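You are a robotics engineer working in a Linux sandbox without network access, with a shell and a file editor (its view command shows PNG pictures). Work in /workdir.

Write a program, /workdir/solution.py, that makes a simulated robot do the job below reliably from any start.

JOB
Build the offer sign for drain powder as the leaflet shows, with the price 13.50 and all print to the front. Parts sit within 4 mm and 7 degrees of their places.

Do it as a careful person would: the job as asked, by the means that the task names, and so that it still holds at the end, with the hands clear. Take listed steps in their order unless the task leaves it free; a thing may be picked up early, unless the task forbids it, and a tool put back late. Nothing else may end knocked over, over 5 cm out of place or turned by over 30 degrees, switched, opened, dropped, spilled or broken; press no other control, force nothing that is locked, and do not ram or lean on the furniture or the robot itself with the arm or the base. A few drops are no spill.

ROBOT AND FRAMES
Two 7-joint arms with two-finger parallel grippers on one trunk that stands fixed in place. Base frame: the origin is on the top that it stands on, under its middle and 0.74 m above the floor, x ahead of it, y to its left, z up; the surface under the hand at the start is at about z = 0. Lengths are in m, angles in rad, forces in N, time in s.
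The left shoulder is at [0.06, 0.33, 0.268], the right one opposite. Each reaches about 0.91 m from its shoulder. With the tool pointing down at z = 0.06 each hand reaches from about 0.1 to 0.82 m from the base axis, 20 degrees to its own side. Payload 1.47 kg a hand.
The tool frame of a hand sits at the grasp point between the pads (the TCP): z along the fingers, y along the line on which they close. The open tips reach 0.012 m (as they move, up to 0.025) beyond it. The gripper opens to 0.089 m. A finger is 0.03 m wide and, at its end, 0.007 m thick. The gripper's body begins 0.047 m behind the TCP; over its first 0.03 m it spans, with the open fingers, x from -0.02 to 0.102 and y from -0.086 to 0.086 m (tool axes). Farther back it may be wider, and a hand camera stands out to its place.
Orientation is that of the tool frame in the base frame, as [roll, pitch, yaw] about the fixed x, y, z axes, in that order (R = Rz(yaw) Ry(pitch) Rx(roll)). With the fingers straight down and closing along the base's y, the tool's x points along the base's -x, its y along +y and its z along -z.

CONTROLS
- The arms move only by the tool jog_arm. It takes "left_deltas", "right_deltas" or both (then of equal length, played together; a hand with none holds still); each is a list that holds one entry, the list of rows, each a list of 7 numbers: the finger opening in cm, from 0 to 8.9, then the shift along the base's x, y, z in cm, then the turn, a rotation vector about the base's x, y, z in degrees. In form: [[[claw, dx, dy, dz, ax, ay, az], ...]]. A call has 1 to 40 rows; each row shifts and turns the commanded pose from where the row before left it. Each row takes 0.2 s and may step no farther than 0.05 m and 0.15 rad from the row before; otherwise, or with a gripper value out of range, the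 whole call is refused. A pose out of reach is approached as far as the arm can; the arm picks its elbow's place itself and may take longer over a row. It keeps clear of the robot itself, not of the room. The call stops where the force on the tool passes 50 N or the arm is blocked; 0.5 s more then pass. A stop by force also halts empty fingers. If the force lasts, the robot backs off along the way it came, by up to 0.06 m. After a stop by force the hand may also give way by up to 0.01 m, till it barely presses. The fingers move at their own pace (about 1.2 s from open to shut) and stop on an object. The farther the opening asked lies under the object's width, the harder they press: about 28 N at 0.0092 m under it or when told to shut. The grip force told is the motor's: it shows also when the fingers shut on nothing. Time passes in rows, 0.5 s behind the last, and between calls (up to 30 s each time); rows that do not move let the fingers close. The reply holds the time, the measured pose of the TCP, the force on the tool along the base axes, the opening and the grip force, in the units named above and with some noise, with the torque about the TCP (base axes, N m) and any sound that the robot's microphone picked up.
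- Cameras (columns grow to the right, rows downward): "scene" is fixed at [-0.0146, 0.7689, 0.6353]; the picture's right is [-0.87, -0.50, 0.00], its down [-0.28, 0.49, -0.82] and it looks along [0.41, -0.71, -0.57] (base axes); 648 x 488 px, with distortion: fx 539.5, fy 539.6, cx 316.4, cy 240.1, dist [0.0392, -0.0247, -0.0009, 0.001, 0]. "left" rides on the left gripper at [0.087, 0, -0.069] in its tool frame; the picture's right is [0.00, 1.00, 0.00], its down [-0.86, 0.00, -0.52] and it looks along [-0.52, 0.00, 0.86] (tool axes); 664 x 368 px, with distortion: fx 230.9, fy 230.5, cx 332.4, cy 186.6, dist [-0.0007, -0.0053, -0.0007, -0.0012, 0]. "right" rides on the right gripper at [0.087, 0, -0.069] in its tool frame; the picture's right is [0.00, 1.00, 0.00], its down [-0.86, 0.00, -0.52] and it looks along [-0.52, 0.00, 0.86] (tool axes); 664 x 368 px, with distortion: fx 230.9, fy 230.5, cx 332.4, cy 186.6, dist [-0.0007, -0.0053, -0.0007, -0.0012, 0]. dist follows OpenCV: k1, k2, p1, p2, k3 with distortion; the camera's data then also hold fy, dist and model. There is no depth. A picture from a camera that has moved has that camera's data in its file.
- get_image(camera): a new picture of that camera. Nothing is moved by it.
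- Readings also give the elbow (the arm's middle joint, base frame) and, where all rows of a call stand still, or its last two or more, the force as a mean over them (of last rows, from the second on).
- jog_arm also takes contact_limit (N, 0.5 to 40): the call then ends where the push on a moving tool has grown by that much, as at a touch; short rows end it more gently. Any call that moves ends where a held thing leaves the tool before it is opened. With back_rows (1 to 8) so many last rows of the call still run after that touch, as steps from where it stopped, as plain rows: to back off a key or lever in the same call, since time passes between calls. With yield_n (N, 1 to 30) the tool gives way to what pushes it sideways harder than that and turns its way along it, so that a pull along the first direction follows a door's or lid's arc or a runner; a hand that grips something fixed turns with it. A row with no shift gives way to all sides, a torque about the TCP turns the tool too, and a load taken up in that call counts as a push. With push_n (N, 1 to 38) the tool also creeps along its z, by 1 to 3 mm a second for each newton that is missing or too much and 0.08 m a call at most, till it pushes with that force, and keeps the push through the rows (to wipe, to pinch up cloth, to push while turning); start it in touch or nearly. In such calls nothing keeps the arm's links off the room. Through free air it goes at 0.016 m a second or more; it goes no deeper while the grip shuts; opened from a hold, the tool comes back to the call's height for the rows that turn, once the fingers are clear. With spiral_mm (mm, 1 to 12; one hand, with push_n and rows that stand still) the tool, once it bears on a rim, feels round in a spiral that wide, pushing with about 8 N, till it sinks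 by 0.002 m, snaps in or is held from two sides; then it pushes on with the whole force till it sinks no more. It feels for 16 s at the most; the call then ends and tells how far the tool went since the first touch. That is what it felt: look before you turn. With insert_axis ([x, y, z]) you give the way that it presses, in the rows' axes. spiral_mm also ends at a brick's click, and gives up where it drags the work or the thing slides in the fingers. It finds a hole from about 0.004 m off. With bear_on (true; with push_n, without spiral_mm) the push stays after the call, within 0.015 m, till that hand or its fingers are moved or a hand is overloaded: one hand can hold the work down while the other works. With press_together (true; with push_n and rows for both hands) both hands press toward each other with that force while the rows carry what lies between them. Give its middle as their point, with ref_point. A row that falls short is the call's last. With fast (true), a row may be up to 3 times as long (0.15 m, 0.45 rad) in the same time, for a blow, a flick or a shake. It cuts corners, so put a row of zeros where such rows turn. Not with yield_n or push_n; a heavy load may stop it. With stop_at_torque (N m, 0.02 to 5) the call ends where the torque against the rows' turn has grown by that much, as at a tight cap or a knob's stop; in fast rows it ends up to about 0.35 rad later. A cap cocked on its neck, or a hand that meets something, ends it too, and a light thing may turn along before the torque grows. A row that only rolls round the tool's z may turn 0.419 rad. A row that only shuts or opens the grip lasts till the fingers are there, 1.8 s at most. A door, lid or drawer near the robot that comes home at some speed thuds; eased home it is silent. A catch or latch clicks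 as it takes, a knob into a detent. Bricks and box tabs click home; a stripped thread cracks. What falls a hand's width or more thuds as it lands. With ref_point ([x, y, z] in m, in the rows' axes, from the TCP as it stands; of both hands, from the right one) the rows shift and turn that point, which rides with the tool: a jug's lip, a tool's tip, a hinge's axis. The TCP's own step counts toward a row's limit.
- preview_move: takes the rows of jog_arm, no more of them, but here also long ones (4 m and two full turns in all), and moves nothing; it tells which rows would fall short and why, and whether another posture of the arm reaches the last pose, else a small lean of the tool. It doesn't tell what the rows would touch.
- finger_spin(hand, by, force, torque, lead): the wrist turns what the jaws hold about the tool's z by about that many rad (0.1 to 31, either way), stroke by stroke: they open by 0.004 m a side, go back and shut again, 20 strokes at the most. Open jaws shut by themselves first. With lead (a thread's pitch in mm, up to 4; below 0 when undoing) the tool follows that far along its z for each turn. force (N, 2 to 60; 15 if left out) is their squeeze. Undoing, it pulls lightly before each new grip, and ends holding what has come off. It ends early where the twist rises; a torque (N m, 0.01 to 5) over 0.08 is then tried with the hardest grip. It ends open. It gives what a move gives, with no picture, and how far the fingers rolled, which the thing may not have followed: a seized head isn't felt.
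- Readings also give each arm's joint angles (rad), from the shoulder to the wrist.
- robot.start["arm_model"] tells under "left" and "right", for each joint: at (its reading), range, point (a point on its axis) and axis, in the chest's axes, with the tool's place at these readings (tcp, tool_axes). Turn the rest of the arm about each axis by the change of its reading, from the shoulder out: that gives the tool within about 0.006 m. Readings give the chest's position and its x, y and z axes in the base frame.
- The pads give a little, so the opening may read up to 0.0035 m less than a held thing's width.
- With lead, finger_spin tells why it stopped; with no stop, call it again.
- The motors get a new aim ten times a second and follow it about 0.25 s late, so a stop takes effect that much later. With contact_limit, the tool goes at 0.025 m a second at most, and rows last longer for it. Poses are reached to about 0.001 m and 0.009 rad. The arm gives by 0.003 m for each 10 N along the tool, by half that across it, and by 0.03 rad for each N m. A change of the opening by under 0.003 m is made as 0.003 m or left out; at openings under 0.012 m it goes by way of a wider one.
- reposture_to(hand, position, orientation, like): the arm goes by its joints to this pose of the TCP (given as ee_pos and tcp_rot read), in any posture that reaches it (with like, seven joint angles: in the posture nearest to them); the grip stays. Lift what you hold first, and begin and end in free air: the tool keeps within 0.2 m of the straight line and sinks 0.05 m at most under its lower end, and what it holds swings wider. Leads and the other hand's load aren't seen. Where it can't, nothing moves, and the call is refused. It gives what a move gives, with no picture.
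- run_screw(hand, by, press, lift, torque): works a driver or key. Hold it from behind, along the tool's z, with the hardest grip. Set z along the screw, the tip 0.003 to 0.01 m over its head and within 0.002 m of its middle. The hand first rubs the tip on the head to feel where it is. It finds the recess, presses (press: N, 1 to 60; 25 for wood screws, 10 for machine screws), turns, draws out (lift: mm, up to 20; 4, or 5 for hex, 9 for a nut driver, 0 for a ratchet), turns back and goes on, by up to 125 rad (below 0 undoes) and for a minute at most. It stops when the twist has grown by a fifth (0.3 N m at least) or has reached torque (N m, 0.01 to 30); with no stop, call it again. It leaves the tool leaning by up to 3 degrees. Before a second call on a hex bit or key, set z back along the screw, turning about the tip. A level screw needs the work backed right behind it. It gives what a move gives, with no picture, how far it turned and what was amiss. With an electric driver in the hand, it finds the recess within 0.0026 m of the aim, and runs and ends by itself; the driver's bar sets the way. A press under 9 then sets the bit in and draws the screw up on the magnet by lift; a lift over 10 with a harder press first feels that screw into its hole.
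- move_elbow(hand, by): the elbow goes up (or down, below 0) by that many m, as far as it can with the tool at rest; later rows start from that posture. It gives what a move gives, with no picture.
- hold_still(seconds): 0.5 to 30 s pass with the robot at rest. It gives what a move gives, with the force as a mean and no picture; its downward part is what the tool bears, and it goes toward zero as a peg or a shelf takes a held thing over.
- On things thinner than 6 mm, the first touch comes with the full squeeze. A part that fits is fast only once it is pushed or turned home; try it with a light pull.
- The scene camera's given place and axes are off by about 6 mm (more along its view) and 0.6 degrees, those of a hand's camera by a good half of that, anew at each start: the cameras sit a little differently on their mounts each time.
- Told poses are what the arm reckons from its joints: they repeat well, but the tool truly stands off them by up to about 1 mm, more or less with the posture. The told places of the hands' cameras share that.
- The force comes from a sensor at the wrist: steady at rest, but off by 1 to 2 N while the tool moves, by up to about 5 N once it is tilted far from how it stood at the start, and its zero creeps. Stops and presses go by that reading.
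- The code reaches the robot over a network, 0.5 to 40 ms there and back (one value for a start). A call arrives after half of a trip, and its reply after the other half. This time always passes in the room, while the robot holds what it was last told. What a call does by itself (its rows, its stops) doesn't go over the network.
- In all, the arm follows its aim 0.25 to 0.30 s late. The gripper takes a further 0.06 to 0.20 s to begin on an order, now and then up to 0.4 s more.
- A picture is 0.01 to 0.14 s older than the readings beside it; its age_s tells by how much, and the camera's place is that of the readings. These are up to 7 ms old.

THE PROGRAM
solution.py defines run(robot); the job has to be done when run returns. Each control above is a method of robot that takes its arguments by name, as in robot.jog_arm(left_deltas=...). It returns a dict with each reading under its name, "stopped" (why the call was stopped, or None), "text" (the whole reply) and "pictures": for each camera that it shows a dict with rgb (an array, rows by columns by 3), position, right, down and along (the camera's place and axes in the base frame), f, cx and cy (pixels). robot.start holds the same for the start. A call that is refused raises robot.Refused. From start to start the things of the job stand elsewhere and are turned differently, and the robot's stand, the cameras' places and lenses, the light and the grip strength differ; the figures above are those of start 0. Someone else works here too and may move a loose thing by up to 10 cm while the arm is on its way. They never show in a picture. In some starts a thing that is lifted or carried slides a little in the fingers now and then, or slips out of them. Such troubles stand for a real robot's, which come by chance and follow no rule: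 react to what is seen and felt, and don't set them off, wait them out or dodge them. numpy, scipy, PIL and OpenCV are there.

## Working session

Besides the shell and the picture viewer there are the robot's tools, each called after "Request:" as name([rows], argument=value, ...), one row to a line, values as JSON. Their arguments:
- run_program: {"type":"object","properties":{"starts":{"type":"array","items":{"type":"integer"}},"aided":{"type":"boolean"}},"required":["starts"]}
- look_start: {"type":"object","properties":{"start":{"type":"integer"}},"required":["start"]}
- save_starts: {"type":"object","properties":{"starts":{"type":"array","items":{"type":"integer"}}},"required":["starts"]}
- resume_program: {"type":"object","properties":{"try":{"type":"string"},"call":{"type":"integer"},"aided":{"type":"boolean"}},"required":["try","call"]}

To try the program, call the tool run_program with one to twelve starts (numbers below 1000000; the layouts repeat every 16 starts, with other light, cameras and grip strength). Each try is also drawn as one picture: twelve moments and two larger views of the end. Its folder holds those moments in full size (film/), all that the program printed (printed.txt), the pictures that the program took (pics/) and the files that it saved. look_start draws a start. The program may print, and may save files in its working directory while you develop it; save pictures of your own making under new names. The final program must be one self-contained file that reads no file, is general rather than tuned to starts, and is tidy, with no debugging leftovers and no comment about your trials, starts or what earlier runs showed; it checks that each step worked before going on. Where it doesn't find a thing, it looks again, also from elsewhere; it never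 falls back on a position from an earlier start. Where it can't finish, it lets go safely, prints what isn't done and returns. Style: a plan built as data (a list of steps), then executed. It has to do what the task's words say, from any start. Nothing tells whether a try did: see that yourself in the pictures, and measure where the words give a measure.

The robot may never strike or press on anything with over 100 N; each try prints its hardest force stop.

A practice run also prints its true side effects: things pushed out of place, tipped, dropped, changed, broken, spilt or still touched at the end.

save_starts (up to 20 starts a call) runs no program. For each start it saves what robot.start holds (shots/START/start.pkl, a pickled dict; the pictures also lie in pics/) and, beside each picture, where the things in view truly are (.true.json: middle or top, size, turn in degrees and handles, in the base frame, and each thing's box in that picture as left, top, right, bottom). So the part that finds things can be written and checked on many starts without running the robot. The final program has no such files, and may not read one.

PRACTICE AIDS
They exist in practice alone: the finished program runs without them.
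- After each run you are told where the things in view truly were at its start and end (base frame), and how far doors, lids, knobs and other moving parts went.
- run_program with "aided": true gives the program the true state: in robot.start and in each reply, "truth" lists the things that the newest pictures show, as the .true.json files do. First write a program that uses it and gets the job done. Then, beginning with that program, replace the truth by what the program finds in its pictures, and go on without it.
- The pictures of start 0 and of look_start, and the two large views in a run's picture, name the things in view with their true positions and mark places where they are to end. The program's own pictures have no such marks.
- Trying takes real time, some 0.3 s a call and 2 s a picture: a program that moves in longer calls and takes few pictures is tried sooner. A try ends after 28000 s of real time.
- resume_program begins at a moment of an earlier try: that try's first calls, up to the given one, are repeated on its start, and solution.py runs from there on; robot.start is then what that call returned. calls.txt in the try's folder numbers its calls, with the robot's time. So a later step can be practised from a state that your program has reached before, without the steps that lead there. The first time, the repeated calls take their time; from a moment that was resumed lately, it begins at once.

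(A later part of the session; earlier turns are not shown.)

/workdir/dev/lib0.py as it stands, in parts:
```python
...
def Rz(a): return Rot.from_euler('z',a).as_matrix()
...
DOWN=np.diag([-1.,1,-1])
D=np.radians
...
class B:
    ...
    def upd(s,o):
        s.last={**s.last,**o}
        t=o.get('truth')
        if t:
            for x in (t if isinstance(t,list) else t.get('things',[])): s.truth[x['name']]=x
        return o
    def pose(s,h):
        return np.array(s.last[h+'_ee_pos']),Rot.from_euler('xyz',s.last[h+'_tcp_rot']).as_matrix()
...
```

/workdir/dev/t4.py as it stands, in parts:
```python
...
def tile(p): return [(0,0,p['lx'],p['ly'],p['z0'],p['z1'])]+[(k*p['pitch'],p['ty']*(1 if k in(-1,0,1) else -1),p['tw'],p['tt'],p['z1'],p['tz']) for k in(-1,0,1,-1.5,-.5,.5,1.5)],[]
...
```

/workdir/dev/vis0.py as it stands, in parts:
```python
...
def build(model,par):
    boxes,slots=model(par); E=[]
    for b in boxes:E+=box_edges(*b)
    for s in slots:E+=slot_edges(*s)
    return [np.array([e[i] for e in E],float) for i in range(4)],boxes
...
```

View /workdir/a.png

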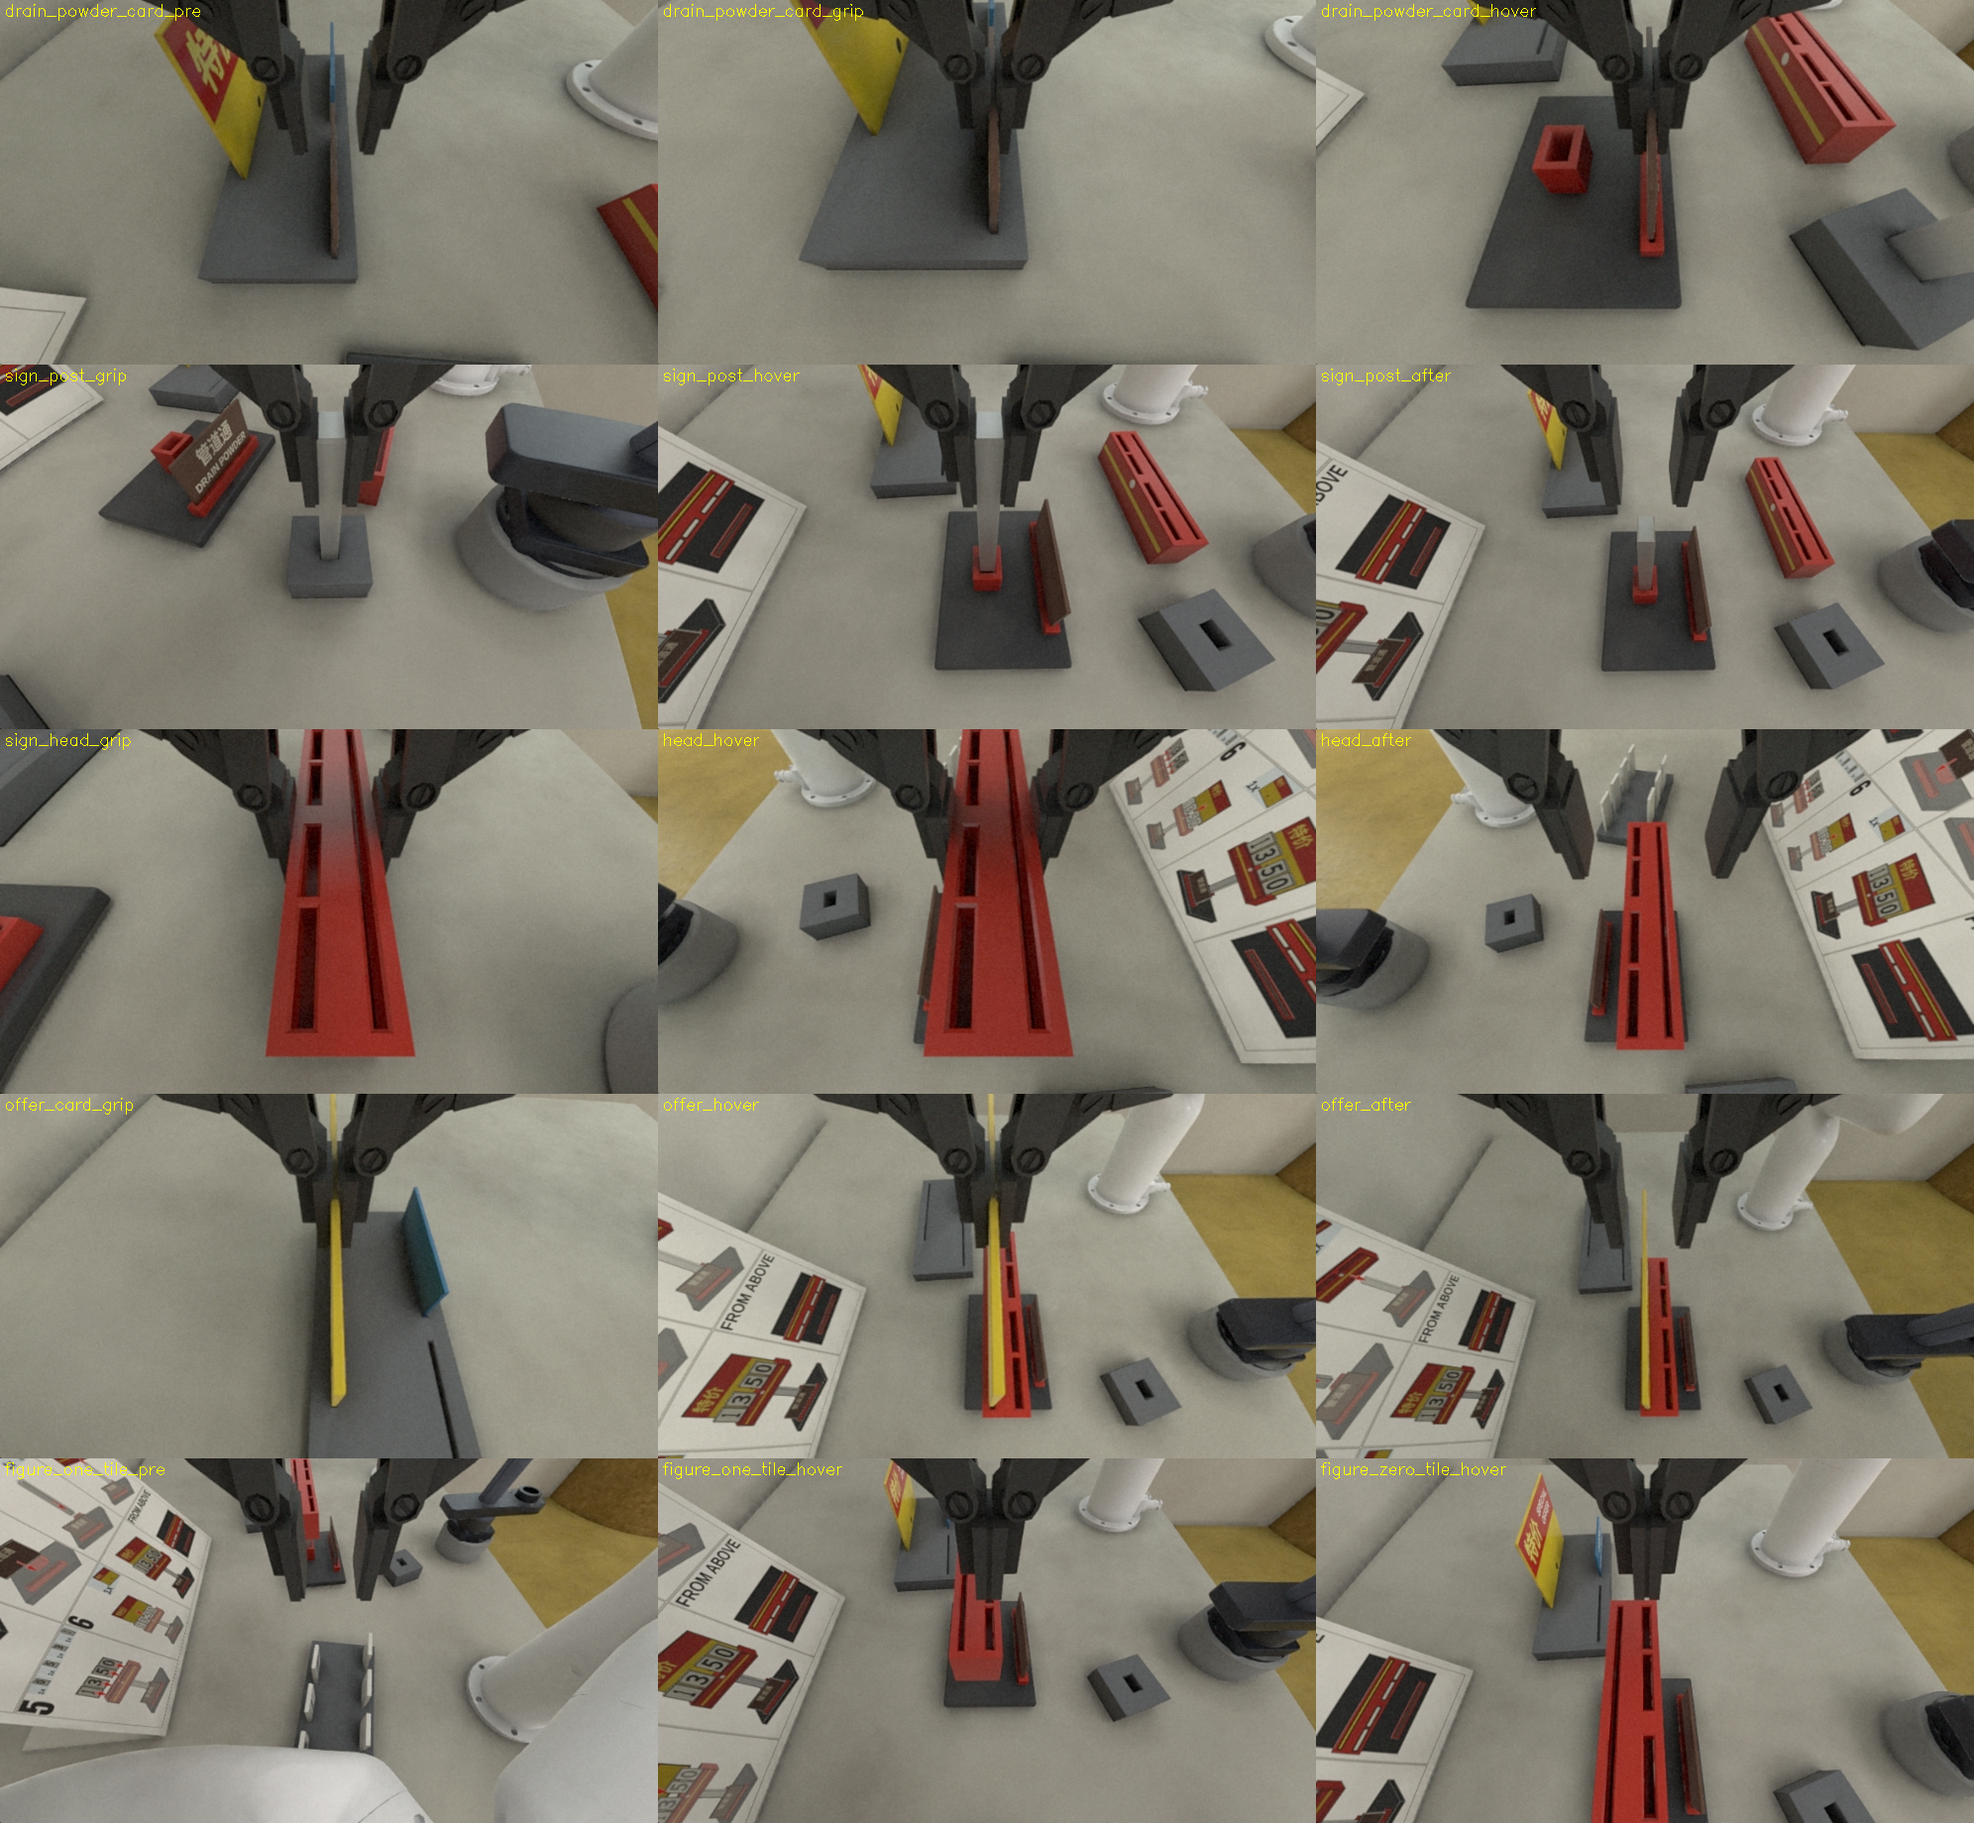

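View /workdir/runs/007_start9/film.png

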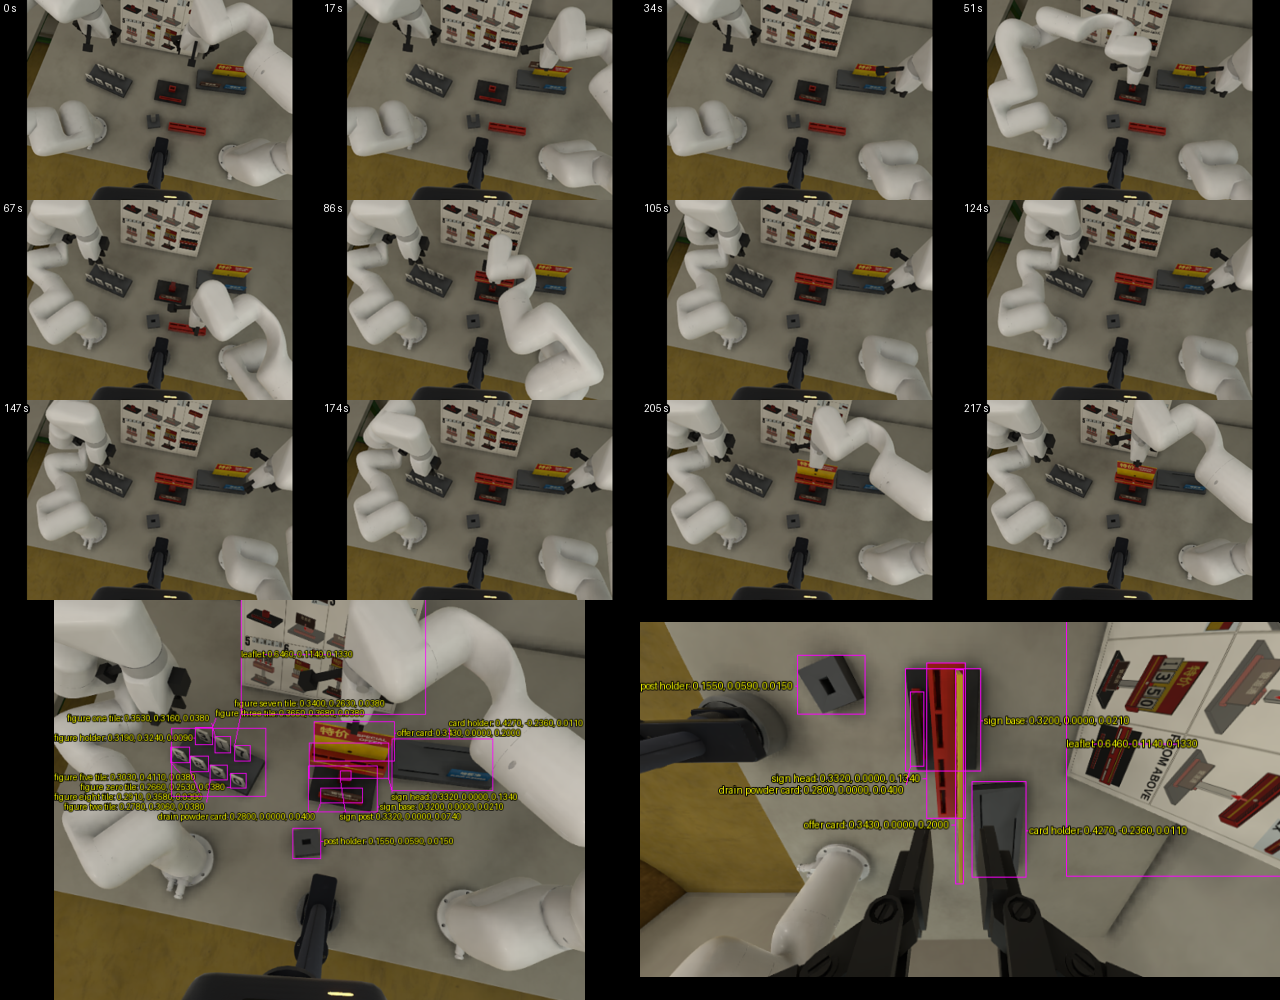

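```bash
cd /workdir
cat > dev/kin0.py <<'E'
class Kin:
    def __init__(s,m,chest):
        s.at=np.array(m['at']); s.lim=np.array(m['range']); s.pt=np.array(m['point'])+chest; s.ax=np.array(m['axis']); s.ax/=np.linalg.norm(s.ax,axis=1)[:,None]
        s.tcp=np.array(m['tcp'])+chest; s.R=Rot.from_matrix(np.array(m['tool_axes']).T).as_matrix()
    def fk(s,q):
        Rs=Rot.from_rotvec(s.ax*(q-s.at)[:,None]).as_matrix(); R=np.eye(3); t=np.zeros(3); P=[];A=[]
        for i in range(7):
            P.append(R@s.pt[i]+t); A.append(R@s.ax[i]); R2=R@Rs[i]; t=P[-1]-R2@s.pt[i]; R=R2
        return R@s.tcp+t,R@s.R,np.array(P),np.array(A)
    def ik(s,p,R,q,pull=0.3):
        q=np.array(q,float); q0=q.copy()
        for it in range(100):
            p1,R1,P,A=s.fk(q); e=np.r_[p-p1,.3*Rot.from_matrix(R@R1.T).as_rotvec()]
            J=np.vstack([np.cross(A,p1-P).T,.3*A.T]); Ji=J.T@np.linalg.inv(J@J.T+1e-4*np.eye(6))
            z=np.zeros(7); z[2]=q0[2]-q[2]
            dq=Ji@e+(np.eye(7)-Ji@J)@z*(1 if it<80 else 0); dq*=min(1,.4/np.abs(dq).max())
            q=np.clip(q+dq,s.lim[:,0]+.03,s.lim[:,1]-.03)
            if np.abs(dq).max()<1e-4: break
        return q,np.linalg.norm(e)
E
cat dev/lib0.py dev/kin0.py > solution.py; cat >> solution.py <<'E'
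def T(yaw): return Rz(D(yaw))@DOWN
def run(robot):
    np.set_printoptions(precision=2,suppress=True,linewidth=150)
    b=B(robot); K={h:Kin(robot.start['arm_model'][h],np.array([0,0,.268])) for h in('left','right')}
    def rep(h,p,yaw):
        sg=1 if h=='left' else -1; az=np.arctan2(p[1]-sg*.33,p[0]-.06)
        seed=np.array([-sg*az,-.2,0,2.,0,1.2,(np.pi+D(yaw)-az if h=='left' else -np.pi-D(yaw)+az)])
        q,e=K[h].ik(np.array(p),T(yaw),seed); t=b.last['t']
        try: o=b.upd(robot.reposture_to(hand=h,position=list(p),orientation=list(Rot.from_matrix(T(yaw)).as_euler('xyz')),like=list(q)))
        except robot.Refused as x: print('refused',x); return
        p1,R1=b.pose(h); q1=np.array(o[h+'_joint angles'])
        print(h,p,yaw,'e %.4f'%e,'dt %.1f'%(o['t']-t),q,'dq',q1-q,'err',(p1-p)*1000,np.degrees(Rot.from_matrix(R1@T(yaw).T).as_rotvec()),'fk',(K[h].fk(q1)[0]-p1)*1000,o['stopped'])
        return o
    rep('left',[.33,.4,.28],-90); rep('right',[.33,-.4,.28],-90); rep('left',[.33,-.1,.28],-90); rep('left',[.3,.4,.25],-270); rep('left',[.3,.4,.25],-90)
    o=rep('right',[.32,0,.25],-90); print([k for k in o]); h='right'
    cmd=np.array([.32,0,.25]); rng=np.random.default_rng(0)
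    for sz in [0,0,2,2,2,2,.3,.3,.3,.3,.1,.1,.1,.1,.05,.05,.05,.05,0]:
        d=rng.normal(size=3); d*=sz/np.linalg.norm(d); cmd=cmd+d/100
        b.upd(robot.jog_arm(right_deltas=[[[8.9,*d,0,0,0]]])); p1,R1=b.pose(h)
        print('step',d*10,'err',(p1-cmd)*1000,np.degrees(Rot.from_matrix(R1@T(-90).T).as_rotvec()))
    for i in range(8):
        b.upd(robot.jog_arm(right_deltas=[[[8.9,0,0,-.5,0,0,0]]],contact_limit=5)); cmd[2]-=.005; p1,R1=b.pose(h)
        print('down err',(p1-cmd)*1000,np.degrees(Rot.from_matrix(R1@T(-90).T).as_rotvec()),b.last['t'])
    for i in range(4):
        b.upd(robot.jog_arm(right_deltas=[[[8.9,0,0,1,0,0,0],[8.9,0,0,-1,0,0,0]]])); p1,R1=b.pose(h)
        print('bob err',(p1-cmd)*1000,np.degrees(Rot.from_matrix(R1@T(-90).T).as_rotvec()),b.last['t'])
    b.upd(robot.hold_still(seconds=2)); p1,R1=b.pose(h); print('hold',(p1-cmd)*1000)
    print(robot.preview_move(right_deltas=[[[8.9,0,0,-5,0,0,0]]])['text'])
E
```

```text
(no output)
```

Request:
run_program(starts=[9])

```text
start 9: the program ran to its end; ended at 51 s after 39 calls; force stops 0; side effects: none; picture: runs/008_start9/film.png
truly, at the start (base frame, m): sign post middle [0.155, 0.059, 0.066], turned -72.0 degrees; sign head middle [0.149, -0.103, 0.02], turned 93.0 degrees; figure one tile middle [0.353, 0.316, 0.038], turned -103.0 degrees; figure three tile middle [0.365, 0.368, 0.038], turned -103.0 degrees; figure five tile middle [0.303, 0.411, 0.038], turned -103.0 degrees; figure zero tile middle [0.266, 0.253, 0.038], turned -103.0 degrees; offer card middle [0.463, -0.264, 0.067], turned -86.0 degrees; drain powder card middle [0.388, -0.179, 0.036], turned -86.0 degrees; figure seven tile middle [0.34, 0.263, 0.038], turned -103.0 degrees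; sign base middle [0.32, 0.0, 0.021], turned -90.0 degrees; figure two tile middle [0.278, 0.306, 0.038], turned -103.0 degrees; figure eight tile middle [0.291, 0.358, 0.038], turned -103.0 degrees; figure holder middle [0.319, 0.324, 0.009], turned -103.0 degrees; card holder middle [0.427, -0.237, 0.011], turned -86.0 degrees; floor cleaner card middle [0.396, -0.299, 0.036], turned -86.0 degrees; leaflet middle [0.646, 0.114, 0.133], turned -91.0 degrees
truly, at the end (base frame, m): sign post middle [0.155, 0.059, 0.066], turned -72.0 degrees; sign head middle [0.149, -0.103, 0.02], turned 93.0 degrees; figure one tile middle [0.353, 0.316, 0.038], turned -103.0 degrees; figure three tile middle [0.365, 0.368, 0.038], turned -103.0 degrees; figure five tile middle [0.303, 0.411, 0.038], turned -103.0 degrees; figure zero tile middle [0.266, 0.253, 0.038], turned -103.0 degrees; offer card middle [0.463, -0.264, 0.067], turned -86.0 degrees; drain powder card middle [0.388, -0.179, 0.036], turned -86.0 degrees; sign base middle [0.32, 0.0, 0.021], turned -90.0 degrees; figure eight tile middle [0.291, 0.358, 0.038], turned -103.0 degrees; post holder middle [0.155, 0.059, 0.015], turned -72.0 degrees; figure two tile middle [0.278, 0.306, 0.038], turned -103.0 degrees; figure holder middle [0.319, 0.324, 0.009], turned -103.0 degrees; figure seven tile middle [0.34, 0.263, 0.038], turned -103.0 degrees; card holder middle [0.427, -0.237, 0.011], turned -86.0 degrees; floor cleaner card middle [0.396, -0.299, 0.036], turned -86.0 degrees
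 dt 2.8 [ 0.9  -0.18 -0.    2.17  0.    1.15 -0.67] dq [-0.01  0.    0.01 -0.   -0.    0.   -0.  ] err [ 0.4 -0.8  0.1] [-0.11  0.02 -0.1 ] fk [-0.03  0.11 -0.26] None
['stopped', 'text', 't', 'left_ee_pos', 'left_tcp_rot', 'left_wrist_force', 'left_wrist_torque', 'left_gripper_width', 'left_grasp_force', 'left_joint angles', 'left_elbow', 'right_ee_pos', 'right_tcp_rot', 'right_wrist_force', 'right_wrist_torque', 'right_gripper_width', 'right_grasp_force', 'right_joint angles', 'right_elbow', 'chest position', 'chest axes', 'pictures']
step [ 0. -0.  0.] err [ 0.3  0.2 -0.2] [-0.11  0.02 -0.05]
step [ 0. -0.  0.] err [ 0.4  0.2 -0.2] [-0.11  0.02 -0.1 ]
step [14.83 10.77 -8.  ] err [-0.23  0.13  0.5 ] [-0.11  0.09 -0.1 ]
step [-17.93  -8.83   0.59] err [ 0.3  -0.24 -0.78] [-0.11  0.02 -0.1 ]
step [-17.57  -1.65  -9.41] err [0.27 0.02 0.43] [-0.11  0.02 -0.05]
step [-15.17 -11.27  -6.55] err [-0.36 -0.01 -0.72] [-0.11  0.02 -0.1 ]
step [ 1.09  2.77 -0.34] err [ 0.44 -0.18 -0.48] [-0.11  0.02 -0.1 ]
step [ 2.63 -1.28  0.68] err [0.12 0.2  0.25] [-0.11  0.02 -0.1 ]
step [ 2.31  0.24 -1.9 ] err [ 0.11  0.05 -0.15] [-0.11  0.02 -0.1 ]
step [-2.63 -1.3   0.63] err [0.13 0.06 0.12] [-0.11  0.02 -0.1 ]
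step [-0.97 -0.2  -0.15] err [0.   0.16 0.37] [-0.11  0.02 -0.05]
step [0.79 0.31 0.52] err [ 0.21  0.05 -0.05] [-0.11  0.02 -0.1 ]
step [-0.64 -0.13  0.76] err [-0.26 -0.03  0.09] [-0.11  0.02 -0.05]
step [ 0.6  -0.51  0.61] err [-0.76  0.38 -0.62] [-0.11  0.02 -0.1 ]
step [0.43 0.25 0.08] err [0.01 0.33 0.29] [-0.11  0.02 -0.1 ]
step [-0.06  0.3   0.4 ] err [-0.02 -0.06 -0.2 ] [-0.11  0.02 -0.1 ]
step [0.4  0.29 0.08] err [-0.42 -0.25 -0.28] [-0.11  0.02 -0.1 ]
step [-0.44 -0.    0.24] err [ 0.02 -0.35 -0.52] [-0.11  0.02 -0.1 ]
step [-0.  0.  0.] err [ 0.02 -0.25 -0.52] [-0.11  0.02 -0.1 ]
down err [-0.18 -0.35  0.18] [-0.23  0.09 -0.1 ] 39.1
down err [0.32 0.15 0.18] [-0.11  0.02 -0.1 ] 39.8
down err [0.12 0.05 0.38] [-0.11  0.02 -0.1 ] 40.6
down err [-0.58  0.15  0.18] [-0.11  0.02 -0.05] 41.3
down err [ 0.02 -0.15 -0.12] [-0.11  0.02 -0.1 ] 42.1
down err [ 0.42  0.05 -0.42] [-0.11  0.02 -0.1 ] 42.8
down err [-0.18 -0.15 -0.22] [-0.11  0.02 -0.1 ] 43.6
down err [ 0.22  0.05 -0.12] [-0.11  0.02 -0.1 ] 44.3
bob err [-0.08 -0.35  0.58] [-0.11  0.02 -0.1 ] 45.2
bob err [ 0.42 -0.45  0.38] [-0.11  0.02 -0.1 ] 46.2
bob err [ 0.22 -0.05 -0.22] [-0.11  0.02 -0.05] 47.1
bob err [-0.28 -0.05 -0.52] [-0.11  0.02 -0.1 ] 48.1
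hold [-0.48 -0.15 -0.22]
every row is in reach
```

```bash
cd /workdir; head -6 runs/008_start9/printed.txt | cut -c1-250
```

```text
left [0.33, 0.4, 0.28] -90 e 0.0000 dt 5.1 [-0.25 -0.7  -0.    2.49 -0.    1.35  1.32] dq [-0.03  0.01  0.02 -0.    0.02  0.   -0.02] err [ 0.   0.6 -0.3] [-0.23  0.21  0.18] fk [-0.02 -0.2  -0.27] None
right [0.33, -0.4, 0.28] -90 e 0.0000 dt 1.8 [-0.25 -0.7  -0.    2.49  0.    1.35 -1.82] dq [ 0.04  0.   -0.03  0.   -0.02 -0.    0.02] err [-0.1 -0.3 -0.5] [-0.   -0.02 -0.22] fk [ 0.26  0.69 -0.01] None
left [0.33, -0.1, 0.28] -90 e 0.0000 dt 3.0 [ 1.01  0.1  -0.    1.77  0.    1.27  2.58] dq [ 0.  0. -0.  0.  0.  0. -0.] err [ 0.7  0.7 -0.2] [-0.11  0.21  0.07] fk [-0.11  0.28 -0.55] None
left [0.3, 0.4, 0.25] -270 e 0.0000 dt 5.7 [-0.28 -0.81  0.    2.64  0.    1.32 -1.85] dq [-0.03  0.    0.02 -0.    0.02 -0.   -0.01] err [ 0.5  0.9 -0.2] [-0.17 -0.09  0.27] fk [0.33 0.14 0.38] None
left [0.3, 0.4, 0.25] -90 e 0.0000 dt 5.0 [-0.28 -0.81 -0.    2.64 -0.    1.32  1.29] dq [-0.01  0.    0.01 -0.    0.01  0.   -0.01] err [-0.3 -0.3 -0.3] [ 0.11  0.09 -0.1 ] fk [ 0.26 -0.1   0.12] None
right [0.32, 0, 0.25] -90 e 0.0000 dt 2.8 [ 0.9  -0.18 -0.    2.17  0.    1.15 -0.67] dq [-0.01  0.    0.01 -0.   -0.    0.   -0.  ] err [ 0.4 -0.8  0.1] [-0.11  0.02 -0.1 ] fk [-0.03  0.11 -0.26] None
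```

```bash
cd /workdir; python3 - <<'E'
import pickle,numpy as np
def ray(s,u,v):
    p=pickle.load(open(f'shots/{s}/start.pkl','rb'))['pictures']['scene']
    return p['position'],p['along']+p['right']*(u-p['cx'])/p['f']+p['down']*(v-p['cy'])/p['f']
# pole centre line assumed in y=0 plane
for s,pts in {1:[(462,240),(505,120),(553,0)],2:[(215,275),(165,150),(118,45)],14:[(457,250),(490,120),(522,0)],3:[(225,388),(0,420)],8:[(232,335),(0,130)]}.items():
    for u,v in pts:
        c,d=ray(s,u,v); t=-c[1]/d[1]; print(s,np.round(c+t*d,3))
print('bracket')
for s,pts in {1:[(427,243),(518,255),(455,290)],14:[(500,247),(447,250)],2:[(245,272),(182,297),(222,318)]}.items():
    for u,v in pts:
        c,d=ray(s,u,v); t=-c[1]/d[1]; print(s,np.round(c+t*d,3))
for s,pts in {4:[(368,358),(352,358),(385,358)],13:[(199,358)],9:[(327,336)]}.items():
    for u,v in pts:
        c,d=ray(s,u,v); t=(.11-c[2])/d[2]; print(s,np.round(c+t*d,3))
E
```

```text
1 [0.002 0.    0.11 ]
1 [-0.059  0.     0.352]
1 [-0.12   0.     0.559]
2 [-0.004  0.     0.148]
2 [-0.093  0.     0.506]
2 [-0.158  0.     0.731]
14 [-0.021  0.     0.098]
14 [-0.07  0.    0.36]
14 [-0.113  0.     0.578]
3 [-0.005  0.     0.112]
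3 [-0.138  0.     0.621]
8 [-0.01   0.     0.161]
8 [-0.132  0.     0.632]
bracket
1 [0.071 0.    0.094]
1 [-0.108  0.     0.092]
1 [ 0.008  0.    -0.   ]
14 [-0.105  0.     0.107]
14 [-0.001  0.     0.097]
2 [0.088 0.    0.109]
2 [-0.102  0.     0.136]
2 [0.004 0.    0.01 ]
4 [ 0.072 -0.     0.11 ]
4 [0.069 0.026 0.11 ]
4 [ 0.076 -0.028  0.11 ]
13 [ 0.067 -0.003  0.11 ]
9 [0.073 0.008 0.11 ]
```

```bash
cd /workdir
cat > dev/p1_model.py <<'E'
"""Builds the offer sign for drain powder, priced 13.50, in the order of the leaflet.

Things are found with the hand cameras by fitting box models to colours and edges. A thing's
frame has its origin under its middle, x to the right as its print is read, y to its back and
z up. Poses are 4 x 4 matrices, lengths are in m and angles in rad unless a name says degrees.
"""
import heapq
import itertools
from typing import NamedTuple

import cv2
import numpy as np
from scipy.optimize import linear_sum_assignment
from scipy.spatial.transform import Rotation


class Trouble(Exception):
    """A step did not work out."""


# ---------------------------------------------------------------- geometry

def frame(position=(0, 0, 0), turn=(0, 0, 0)):
    pose = np.eye(4)
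    pose[:3, :3] = Rotation.from_rotvec(turn).as_matrix()
    pose[:3, 3] = position
    return pose


def apply(pose, points):
    return np.asarray(points) @ pose[:3, :3].T + pose[:3, 3]


def inverse(pose):
    return np.linalg.inv(pose)


def raised(pose, height):
    return frame((0, 0, height)) @ pose


def heading(pose):
    return np.arctan2(pose[1, 0], pose[0, 0])


def turn_between(start, goal):
    """The rotation vector, in base axes, that takes one pose's axes to the other's."""
    return Rotation.from_matrix(goal[:3, :3] @ start[:3, :3].T).as_rotvec()


def twist(pose):
    """A pose as six numbers: its shift and its rotation vector."""
    return np.r_[pose[:3, 3], turn_between(np.eye(4), pose)]


DOWN = np.diag([-1.0, 1.0, -1.0, 1.0])
HALF_TURN = frame(turn=(0, 0, np.pi))


def hand_down(x, y, z, yaw):
    """Fingers down, with the hand's camera looking along the heading yaw."""
    return frame((x, y, z), (0, 0, yaw)) @ DOWN


class Box(NamedTuple):
    x: float
    y: float
    width: float
    depth: float
    bottom: float
    top: float

    def block(self, pose):
        """The box in the room, as the pose of its middle and its half sizes."""
        middle = frame((self.x, self.y, (self.bottom + self.top) / 2))
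        return pose @ middle, np.array([self.width, self.depth, self.top - self.bottom]) / 2


def beam(start, end, half_width):
    """A square block from one point to another."""
    start, end = np.asarray(start, float), np.asarray(end, float)
    along = end - start
    turn = Rotation.align_vectors([along], [[0, 0, 1]])[0].as_rotvec()
    half = np.array([half_width, half_width, np.linalg.norm(along) / 2])
    return frame((start + end) / 2, turn), half


def hull_points(blocks):
    """Corners, edge middles and face middles of blocks."""
    lattice = np.array(list(itertools.product((-1, 0, 1), repeat=3)))
    return np.vstack([apply(pose, lattice * half) for pose, half in blocks])


def distances(points, blocks):
    """How far each point is from the nearest block."""
    nearest = np.full(len(points), 1.0)
    for pose, half in blocks:
        outside = np.abs((points - pose[:3, 3]) @ pose[:3, :3]) - half
        gap = np.linalg.norm(np.maximum(outside, 0), axis=1) + np.minimum(outside.max(axis=1), 0)
        nearest = np.minimum(nearest, gap)
    return nearest


def hidden(eye, points, blocks):
    """Which points have a block between them and the eye."""
    covered = np.zeros(len(points), bool)
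    for pose, half in blocks:
        start = (points - pose[:3, 3]) @ pose[:3, :3]
        ray = (eye - pose[:3, 3]) @ pose[:3, :3] - start + 1e-12
        inner = half - 1e-4
        low, high = (-inner - start) / ray, (inner - start) / ray
        enter, leave = np.minimum(low, high).max(axis=1), np.maximum(low, high).min(axis=1)
        covered |= (enter < leave) & (leave > 0) & (enter < 1)
    return covered


# ---------------------------------------------------------------- the kit

class Body:
    """A rigid thing of boxes, with slots in their tops. It may ride on a parent."""

    def __init__(self, name, boxes, slots=(), parent=None, place=None):
        self.name, self.boxes, self.slots = name, boxes, slots
        self.parent, self.place = parent, place
        self.edges = self._edges()

    def _edges(self):
        """Rows of: start, end and the normals of the two faces that meet there."""
        rows = []
        axes = np.eye(3)
        for box in [*self.boxes, *self.slots]:
            pose, half = box.block(np.eye(4))
            for along, (a, b) in enumerate([(1, 2), (0, 2), (0, 1)]):
                for side_a, side_b in itertools.product((-1, 1), repeat=2):
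                    normals = [side_a * axes[a], side_b * axes[b]]
                    middle = pose[:3, 3] + (normals[0] + normals[1]) * half
                    if box in self.slots:
                        if along == 2 or side_b < 0:
                            continue
                        normals = [axes[2], axes[2]]
                    reach = axes[along] * half
                    rows.append([middle - reach, middle + reach, *normals])
        return np.array(rows)

    @property
    def located(self):
        return self.place is not None and (not isinstance(self.parent, Body) or self.parent.located)

    @property
    def pose(self):
        return self.place if self.parent is None else self.parent.pose @ self.place

    @property
    def root(self):
        return self.parent.root if isinstance(self.parent, Body) else self

    def put(self, pose, parent=None):
        self.parent = parent
        self.place = pose if parent is None else inverse(parent.pose) @ pose

    def rides_on(self, other):
        return self is other or (isinstance(self.parent, Body) and self.parent.rides_on(other))

    def blocks(self, pose=None):
        pose = self.pose if pose is None else pose
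        return [box.block(pose) for box in self.boxes]


def slab(width, depth, height):
    return [Box(0, 0, width, depth, 0, height)]


TILE_SLOTS = (-0.0627, -0.024, 0.024, 0.0627)
TILE_ROW, CARD_ROW = -0.0093, 0.0098
RACK = [(x * 0.054, -0.035) for x in (-1.5, -0.5, 0.5, 1.5)] + [(x * 0.054, 0.035) for x in (-1, 0, 1)]


def make_kit():
    """All bodies by name, with the parts in their holders and nothing located yet."""
    base = Body("base",
                [Box(0, 0, 0.1587, 0.1088, 0.005, 0.0125), Box(0, 0.012, 0.032, 0.024, 0.0145, 0.042),
                 Box(0, -0.04, 0.11, 0.012, 0.0145, 0.0245)],
                [Box(0, 0.012, 0.0206, 0.0127, 0.014, 0.042), Box(0, -0.04, 0.1005, 0.0036, 0.014, 0.0245)])
    head = Body("head", slab(0.172, 0.034, 0.04),
                [Box(0, CARD_ROW, 0.1604, 0.0036, 0.024, 0.04)]
                + [Box(x, TILE_ROW, 0.0345, 0.0055, 0.026, 0.04) for x in TILE_SLOTS])
    cards = Body("card holder", slab(0.245, 0.1, 0.022))
    figures = Body("figure holder", slab(0.215, 0.1, 0.018))
    stand = Body("post holder", slab(0.06, 0.06, 0.03))
    parts = [Body("post", slab(0.02, 0.012, 0.12), (), stand, frame((0, 0, 0.006))),
             Body("offer card", slab(0.16, 0.003, 0.125), (), cards, frame((0.03, 0.035, 0.004)))]
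    parts += [Body(f"product card {k}", slab(0.1, 0.003, 0.052), (), cards, frame((x, -0.035, 0.01)))
              for k, x in enumerate((-0.06, 0.06))]
    parts += [Body(f"tile {k}", slab(0.034, 0.005, 0.066), (), figures, frame((x, y, 0.005)))
              for k, (x, y) in enumerate(RACK)]
    return {body.name: body for body in [base, head, cards, figures, stand, *parts]}


E
cat > dev/p2_arm.py <<'E'
# ---------------------------------------------------------------- the arms

OPEN = 0.089
TRANSIT = 0.33
TRUNK = [Box(-0.018, 0, 0.186, 0.06, 0.075, 0.115).block(np.eye(4)),
         Box(0, 0, 0.086, 0.086, 0, 0.075).block(np.eye(4)),
         beam((0.005, 0, 0.11), (-0.14, 0, 0.63), 0.018)]
SWIVELS = np.array([0, 0.4, -0.4, 0.8, -0.8, 1.2, -1.2, 1.6, -1.6, 2.0, -2.0])


def finger_reach(opening):
    """How far the tips lie beyond the TCP."""
    return 0.025 - 0.013 * (opening / OPEN) ** 2.5


def finger_boxes(opening):
    tip, side = finger_reach(opening), opening / 2
    return [Box(0, sign * (side + offset), width, depth, bottom, top)
            for sign in (-1, 1)
            for offset, width, depth, bottom, top in [(0.0055, 0.032, 0.011, tip - 0.06, tip),
                                                      (0.0175, 0.032, 0.025, -0.08, tip - 0.041),
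                                                      (0.025, 0.032, 0.034, -0.08, tip - 0.062)]]


HAND_BOXES = [Box(-0.01, 0, 0.1, 0.11, -0.16, -0.075), Box(0.072, 0, 0.064, 0.04, -0.11, -0.047)]


class Arm:
    """One arm: its readings, its kinematics and its moves."""

    def __init__(self, rig, side):
        self.rig, self.side = rig, side
        model = rig.state["arm_model"][side]
        chest = np.array(rig.state["chest position"])
        self.rest, self.limits = np.array(model["at"]), np.array(model["range"])
        self.points, self.axes = np.array(model["point"]) + chest, np.array(model["axis"])
        self.axes /= np.linalg.norm(self.axes, axis=1, keepdims=True)
        tool_turn = Rotation.from_matrix(np.transpose(model["tool_axes"])).as_rotvec()
        self.tool = frame(np.array(model["tcp"]) + chest, tool_turn)
        self.sign = np.sign(self.points[0, 1])
        self.aim = self.pose
        self.claw = OPEN
        self.mount = np.eye(4)

    def reading(self, name):
        return np.array(self.rig.state[f"{self.side}_{name}"])

    @property
    def pose(self):
        return frame(self.reading("ee_pos"), Rotation.from_euler("xyz", self.reading("tcp_rot")).as_rotvec())

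    @property
    def joints(self):
        return self.reading("joint angles")

    @property
    def width(self):
        return float(self.reading("gripper_width"))

    def chain(self, postures):
        """Tool poses, joint points and joint axes for rows of joint angles."""
        count = len(postures)
        turns = Rotation.from_rotvec((self.axes * (postures - self.rest)[..., None]).reshape(-1, 3))
        turns = turns.as_matrix().reshape(count, 7, 3, 3)
        carry = np.tile(np.eye(4), (count, 1, 1))
        points, axes = np.zeros((2, count, 7, 3))
        for joint in range(7):
            points[:, joint] = carry[:, :3, :3] @ self.points[joint] + carry[:, :3, 3]
            axes[:, joint] = carry[:, :3, :3] @ self.axes[joint]
            carry[:, :3, :3] = carry[:, :3, :3] @ turns[:, joint]
            carry[:, :3, 3] = points[:, joint] - carry[:, :3, :3] @ self.points[joint]
        return carry @ self.tool, points, axes

    def solve(self, goal, seeds):
        """Postures for a pose, each keeping its seed's third joint, and which of them reach it."""
        postures = np.array(seeds, float)
        for _ in range(40):
            tools, points, axes = self.chain(postures)
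            turn = Rotation.from_matrix(goal[:3, :3] @ tools[:, :3, :3].transpose(0, 2, 1)).as_rotvec()
            error = np.hstack([goal[:3, 3] - tools[:, :3, 3], 0.3 * turn])
            slope = np.concatenate([np.cross(axes, tools[:, None, :3, 3] - points), 0.3 * axes], axis=2)
            slope[:, 2] = 0
            damped = slope.transpose(0, 2, 1) @ slope + 2e-4 * np.eye(6)
            step = (slope @ np.linalg.solve(damped, error[..., None]))[..., 0]
            postures += step / np.maximum(1, np.abs(step).max(axis=1, keepdims=True) / 0.5)
            postures[:, :6] = np.clip(postures[:, :6], *self.limits[:6].T)
        postures[:, 6] = (postures[:, 6] + np.pi) % (2 * np.pi) - np.pi
        return postures, np.linalg.norm(error, axis=1) < 0.001

    def column(self):
        shoulder = self.points[0]
        return beam(shoulder * [1, 1, 0], shoulder + [0, 0, 0.06], 0.052)

    def link_blocks(self, posture=None):
        """Upper arm, forearm and wrist."""
        points = self.chain(np.array([self.joints if posture is None else posture]))[1][0]
        return [beam(points[a], points[b], 0.045) for a, b in [(1, 3), (3, 4), (4, 6)]]

    def strain(self, posture, goal, opening, obstacles):
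        """How awkward a posture is: swivelled, near joint limits or near things."""
        margin = np.minimum(posture - self.limits[:, 0], self.limits[:, 1] - posture)
        upper, fore, wrist = self.link_blocks(posture)
        hand = hull_points([box.block(goal) for box in HAND_BOXES + finger_boxes(opening)])
        own = min(distances(hand, [self.column(), upper, *TRUNK]).min(),
                  distances(hull_points([wrist]), [self.column(), *TRUNK]).min(),
                  distances(hull_points(TRUNK), [upper, fore]).min())
        room = distances(hull_points(obstacles), [upper, fore, wrist]).min() if obstacles else 1.0
        if margin.min() < 0.03 or own < -0.02 or room < 0.02:
            return np.inf
        return (0.5 * abs(posture[2]) + 8 * np.maximum(0.2 - margin, 0).sum()
                + 40 * max(0.025 - own, 0) + 20 * max(0.08 - room, 0))

    def posture_for(self, goal, opening=OPEN, obstacles=(), lifts=()):
        """The least strained postures for a pose and for lifts above it, with the strain."""
        toward = goal[:2, 3] - self.points[0, :2]
        first = np.arctan2(toward[1], toward[0]) * np.sign(self.axes[0, 2])
        seeds = np.tile([first, -0.3, 0, 2.2, 0, 1.2, 0], (len(SWIVELS), 1))
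        seeds[:, 2] = SWIVELS
        seeds[:, 0] -= 0.8 * SWIVELS
        strains, path = np.zeros(len(seeds)), []
        for lift in (0, *lifts):
            pose = raised(goal, lift)
            postures, reached = self.solve(pose, seeds)
            if path:
                reached &= np.abs(postures - seeds).max(axis=1) < 2.0
            strains[~reached] = np.inf
            for k in np.flatnonzero(np.isfinite(strains)):
                strains[k] = max(strains[k], self.strain(postures[k], pose, opening, obstacles))
            path.append(postures)
            seeds = postures
        best = strains.argmin()
        return strains[best], [postures[best] for postures in path]

    def rows_to(self, goal, step=0.03, turn_step=0.12):
        shift, turn = goal[:3, 3] - self.aim[:3, 3], turn_between(self.aim, goal)
        if np.linalg.norm(turn) < 0.001:
            turn = np.zeros(3)
        count = int(max(np.linalg.norm(shift) / step, np.linalg.norm(turn) / turn_step)) + 1
        return [[self.claw * 100, *(shift * 100 / count), *(np.degrees(turn) / count)]] * count

    def jog(self, rows, **options):
        """Runs rows and keeps track of the commanded pose. Returns why it stopped, if it did."""
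        stopped = None
        for first in range(0, len(rows), 40):
            batch = [[float(value) for value in row] for row in rows[first:first + 40]]
            stopped = self.rig.call("jog_arm", **{f"{self.side}_deltas": [batch]}, **options)["stopped"]
            for row in np.array(batch):
                self.aim[:3, :3] = frame(turn=np.radians(row[4:]))[:3, :3] @ self.aim[:3, :3]
                self.aim[:3, 3] += row[1:4] / 100
            if stopped:
                break
        if stopped or not self.is_at(self.aim, 0.002, 0.015):
            self.aim = self.pose
        return stopped

    def is_at(self, goal, distance, angle):
        return (np.linalg.norm(goal[:3, 3] - self.pose[:3, 3]) < distance
                and np.linalg.norm(turn_between(self.pose, goal)) < angle)

    def can_move(self, goal):
        reply = self.rig.robot.preview_move(**{f"{self.side}_deltas": [self.rows_to(goal)[:40]]})
        return "short" not in reply["text"]

    def move(self, goal, **options):
        """A straight move that has to arrive."""
        for _ in range(2):
            stopped = self.jog(self.rows_to(goal) + [[self.claw * 100] + [0] * 6], **options)
            if stopped:
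                raise Trouble(f"the {self.side} hand was stopped: {stopped}")
            if self.is_at(goal, 0.002, 0.015):
                return
        raise Trouble(f"the {self.side} hand fell short")

    def set_claw(self, opening):
        self.claw = opening
        self.jog([[opening * 100] + [0] * 6])

    def swing(self, goal, posture):
        """A move by the joints through free air."""
        try:
            reply = self.rig.call("reposture_to", hand=self.side, position=goal[:3, 3].tolist(),
                                  orientation=Rotation.from_matrix(goal[:3, :3]).as_euler("xyz").tolist(),
                                  like=posture.tolist())
        except self.rig.robot.Refused as refusal:
            raise Trouble(f"the {self.side} arm finds no way: {refusal}") from None
        arrived = not reply["stopped"] and self.is_at(goal, 0.003, 0.02)
        self.aim = goal.copy() if arrived else self.pose
        if not arrived:
            raise Trouble(f"the {self.side} arm did not arrive: {reply['stopped']}")
        self.jog([[self.claw * 100] + [0] * 6])

    def rise(self, height=TRANSIT):
        """Goes straight up; where the arm can't, it does the rest by its joints."""
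        goal = raised(self.aim, height - self.aim[2, 3])
        if height - self.aim[2, 3] > 0.003:
            stopped = self.jog(self.rows_to(goal))
            if stopped:
                raise Trouble(f"the {self.side} hand was stopped: {stopped}")
            if self.pose[2, 3] < height - 0.03:
                self.swing(goal, self.joints)

    def travel(self, goal, height=TRANSIT):
        """Goes up, across and down to a pose in free air."""
        lift = max(height - goal[2, 3], 0)
        strain, (there, above) = self.posture_for(goal, self.claw, lifts=[lift])
        if not np.isfinite(strain):
            raise Trouble(f"the {self.side} arm does not reach there")
        self.rise(height)
        self.swing(raised(goal, lift), above)
        if lift:
            self.swing(goal, there)

    def park(self):
        goal = hand_down(0.27, self.sign * 0.57, 0.37, -np.pi / 2)
        if not self.is_at(goal, 0.01, 0.1):
            self.travel(goal)


class Rig:
    """The robot with its newest readings."""

    def __init__(self, robot):
        self.robot, self.state = robot, dict(robot.start)
        self.arms = {side: Arm(self, side) for side in ("right", "left")}

    def call(self, control, **arguments):
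        reply = getattr(self.robot, control)(**arguments)
        self.state.update(reply)
        return reply

    def take_turn(self, arm):
        """Gets the other arm out of this one's way."""
        for other in self.arms.values():
            if other is not arm:
                other.park()


E
cat dev/p1_model.py dev/p2_arm.py > solution.py; cat >> solution.py <<'E'
import pickle
def run(robot):
    rig=Rig(robot); n=0
    tr={t['name']:t for t in robot.start['truth']}; bx,by,_=tr['sign base']['centre']
    for a in rig.arms.values(): a.rise()
    for a in rig.arms.values():
        rig.take_turn(a); s=a.sign
        for k,(x,y,z,yaw) in enumerate([(.32,.27*s,.4,-180),(.25,.1*s,.4,0),(bx,by,.24,-270),(bx+.01,by,.19,-180),(bx,by,.17,-90)]):
            try: a.travel(hand_down(x,y,z,np.radians(yaw)),height=.24 if k>2 else TRANSIT)
            except Trouble as e: print('TROUBLE',a.side,k,e); continue
            o=rig.call('get_image',camera=a.side)
            pickle.dump({'pic':o['pictures'][a.side],'state':{k:v for k,v in rig.state.items() if k!='pictures'}},open(f'{a.side}{k}.pkl','wb'))
E
python3 - <<'E'
import pickle,time,sys,numpy as np
sys.path.insert(0,'/workdir'); import solution as S
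class R: start=pickle.load(open('/workdir/shots/0/start.pkl','rb'))
rig=S.Rig(R); np.set_printoptions(precision=2,suppress=True)
for s,hd,po in eval(open('/workdir/dev/heads.txt').read()):
    if not hd: continue
    t=time.time(); out=[]
    for a in rig.arms.values():
        for f in(0,180):
            c,p=a.posture_for(S.hand_down(hd[0],hd[1],.035,np.radians(hd[2]+f)),.06,lifts=(.1,.29)); out.append('%.1f(%.1f)'%(c,p[0][2]))
    print(s,out,round(time.time()-t,1))
E
```

```text
0 ['inf(0.0)', 'inf(0.0)', '0.3(0.0)', '0.0(0.0)'] 0.2
2 ['inf(0.0)', 'inf(0.0)', '0.0(0.0)', '0.0(0.0)'] 0.1
3 ['inf(0.0)', 'inf(0.0)', '0.0(0.0)', '0.0(0.0)'] 0.1
4 ['inf(0.0)', 'inf(0.0)', '0.0(0.0)', '1.9(1.2)'] 0.1
5 ['inf(0.0)', 'inf(0.0)', 'inf(0.0)', 'inf(0.0)'] 0.1
6 ['inf(0.0)', 'inf(0.0)', '0.0(0.0)', '0.0(0.0)'] 0.1
7 ['inf(0.0)', 'inf(0.0)', '0.2(0.0)', '0.2(0.0)'] 0.1
8 ['inf(0.0)', 'inf(0.0)', '0.0(0.0)', '0.0(0.0)'] 0.1
9 ['0.8(0.0)', '0.7(0.0)', '0.1(0.0)', '1.1(0.0)'] 0.2
10 ['inf(0.0)', 'inf(0.0)', '0.0(0.0)', '0.6(1.2)'] 0.1
11 ['inf(0.0)', 'inf(0.0)', 'inf(0.0)', 'inf(0.0)'] 0.1
12 ['inf(0.0)', 'inf(0.0)', '0.0(0.0)', '0.0(0.0)'] 0.1
13 ['inf(0.0)', 'inf(0.0)', 'inf(0.0)', 'inf(0.0)'] 0.1
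14 ['0.0(0.0)', '0.0(0.0)', '0.0(0.0)', '0.0(0.0)'] 0.2
15 ['inf(0.0)', 'inf(0.0)', '0.2(0.4)', '0.0(0.0)'] 0.1
```

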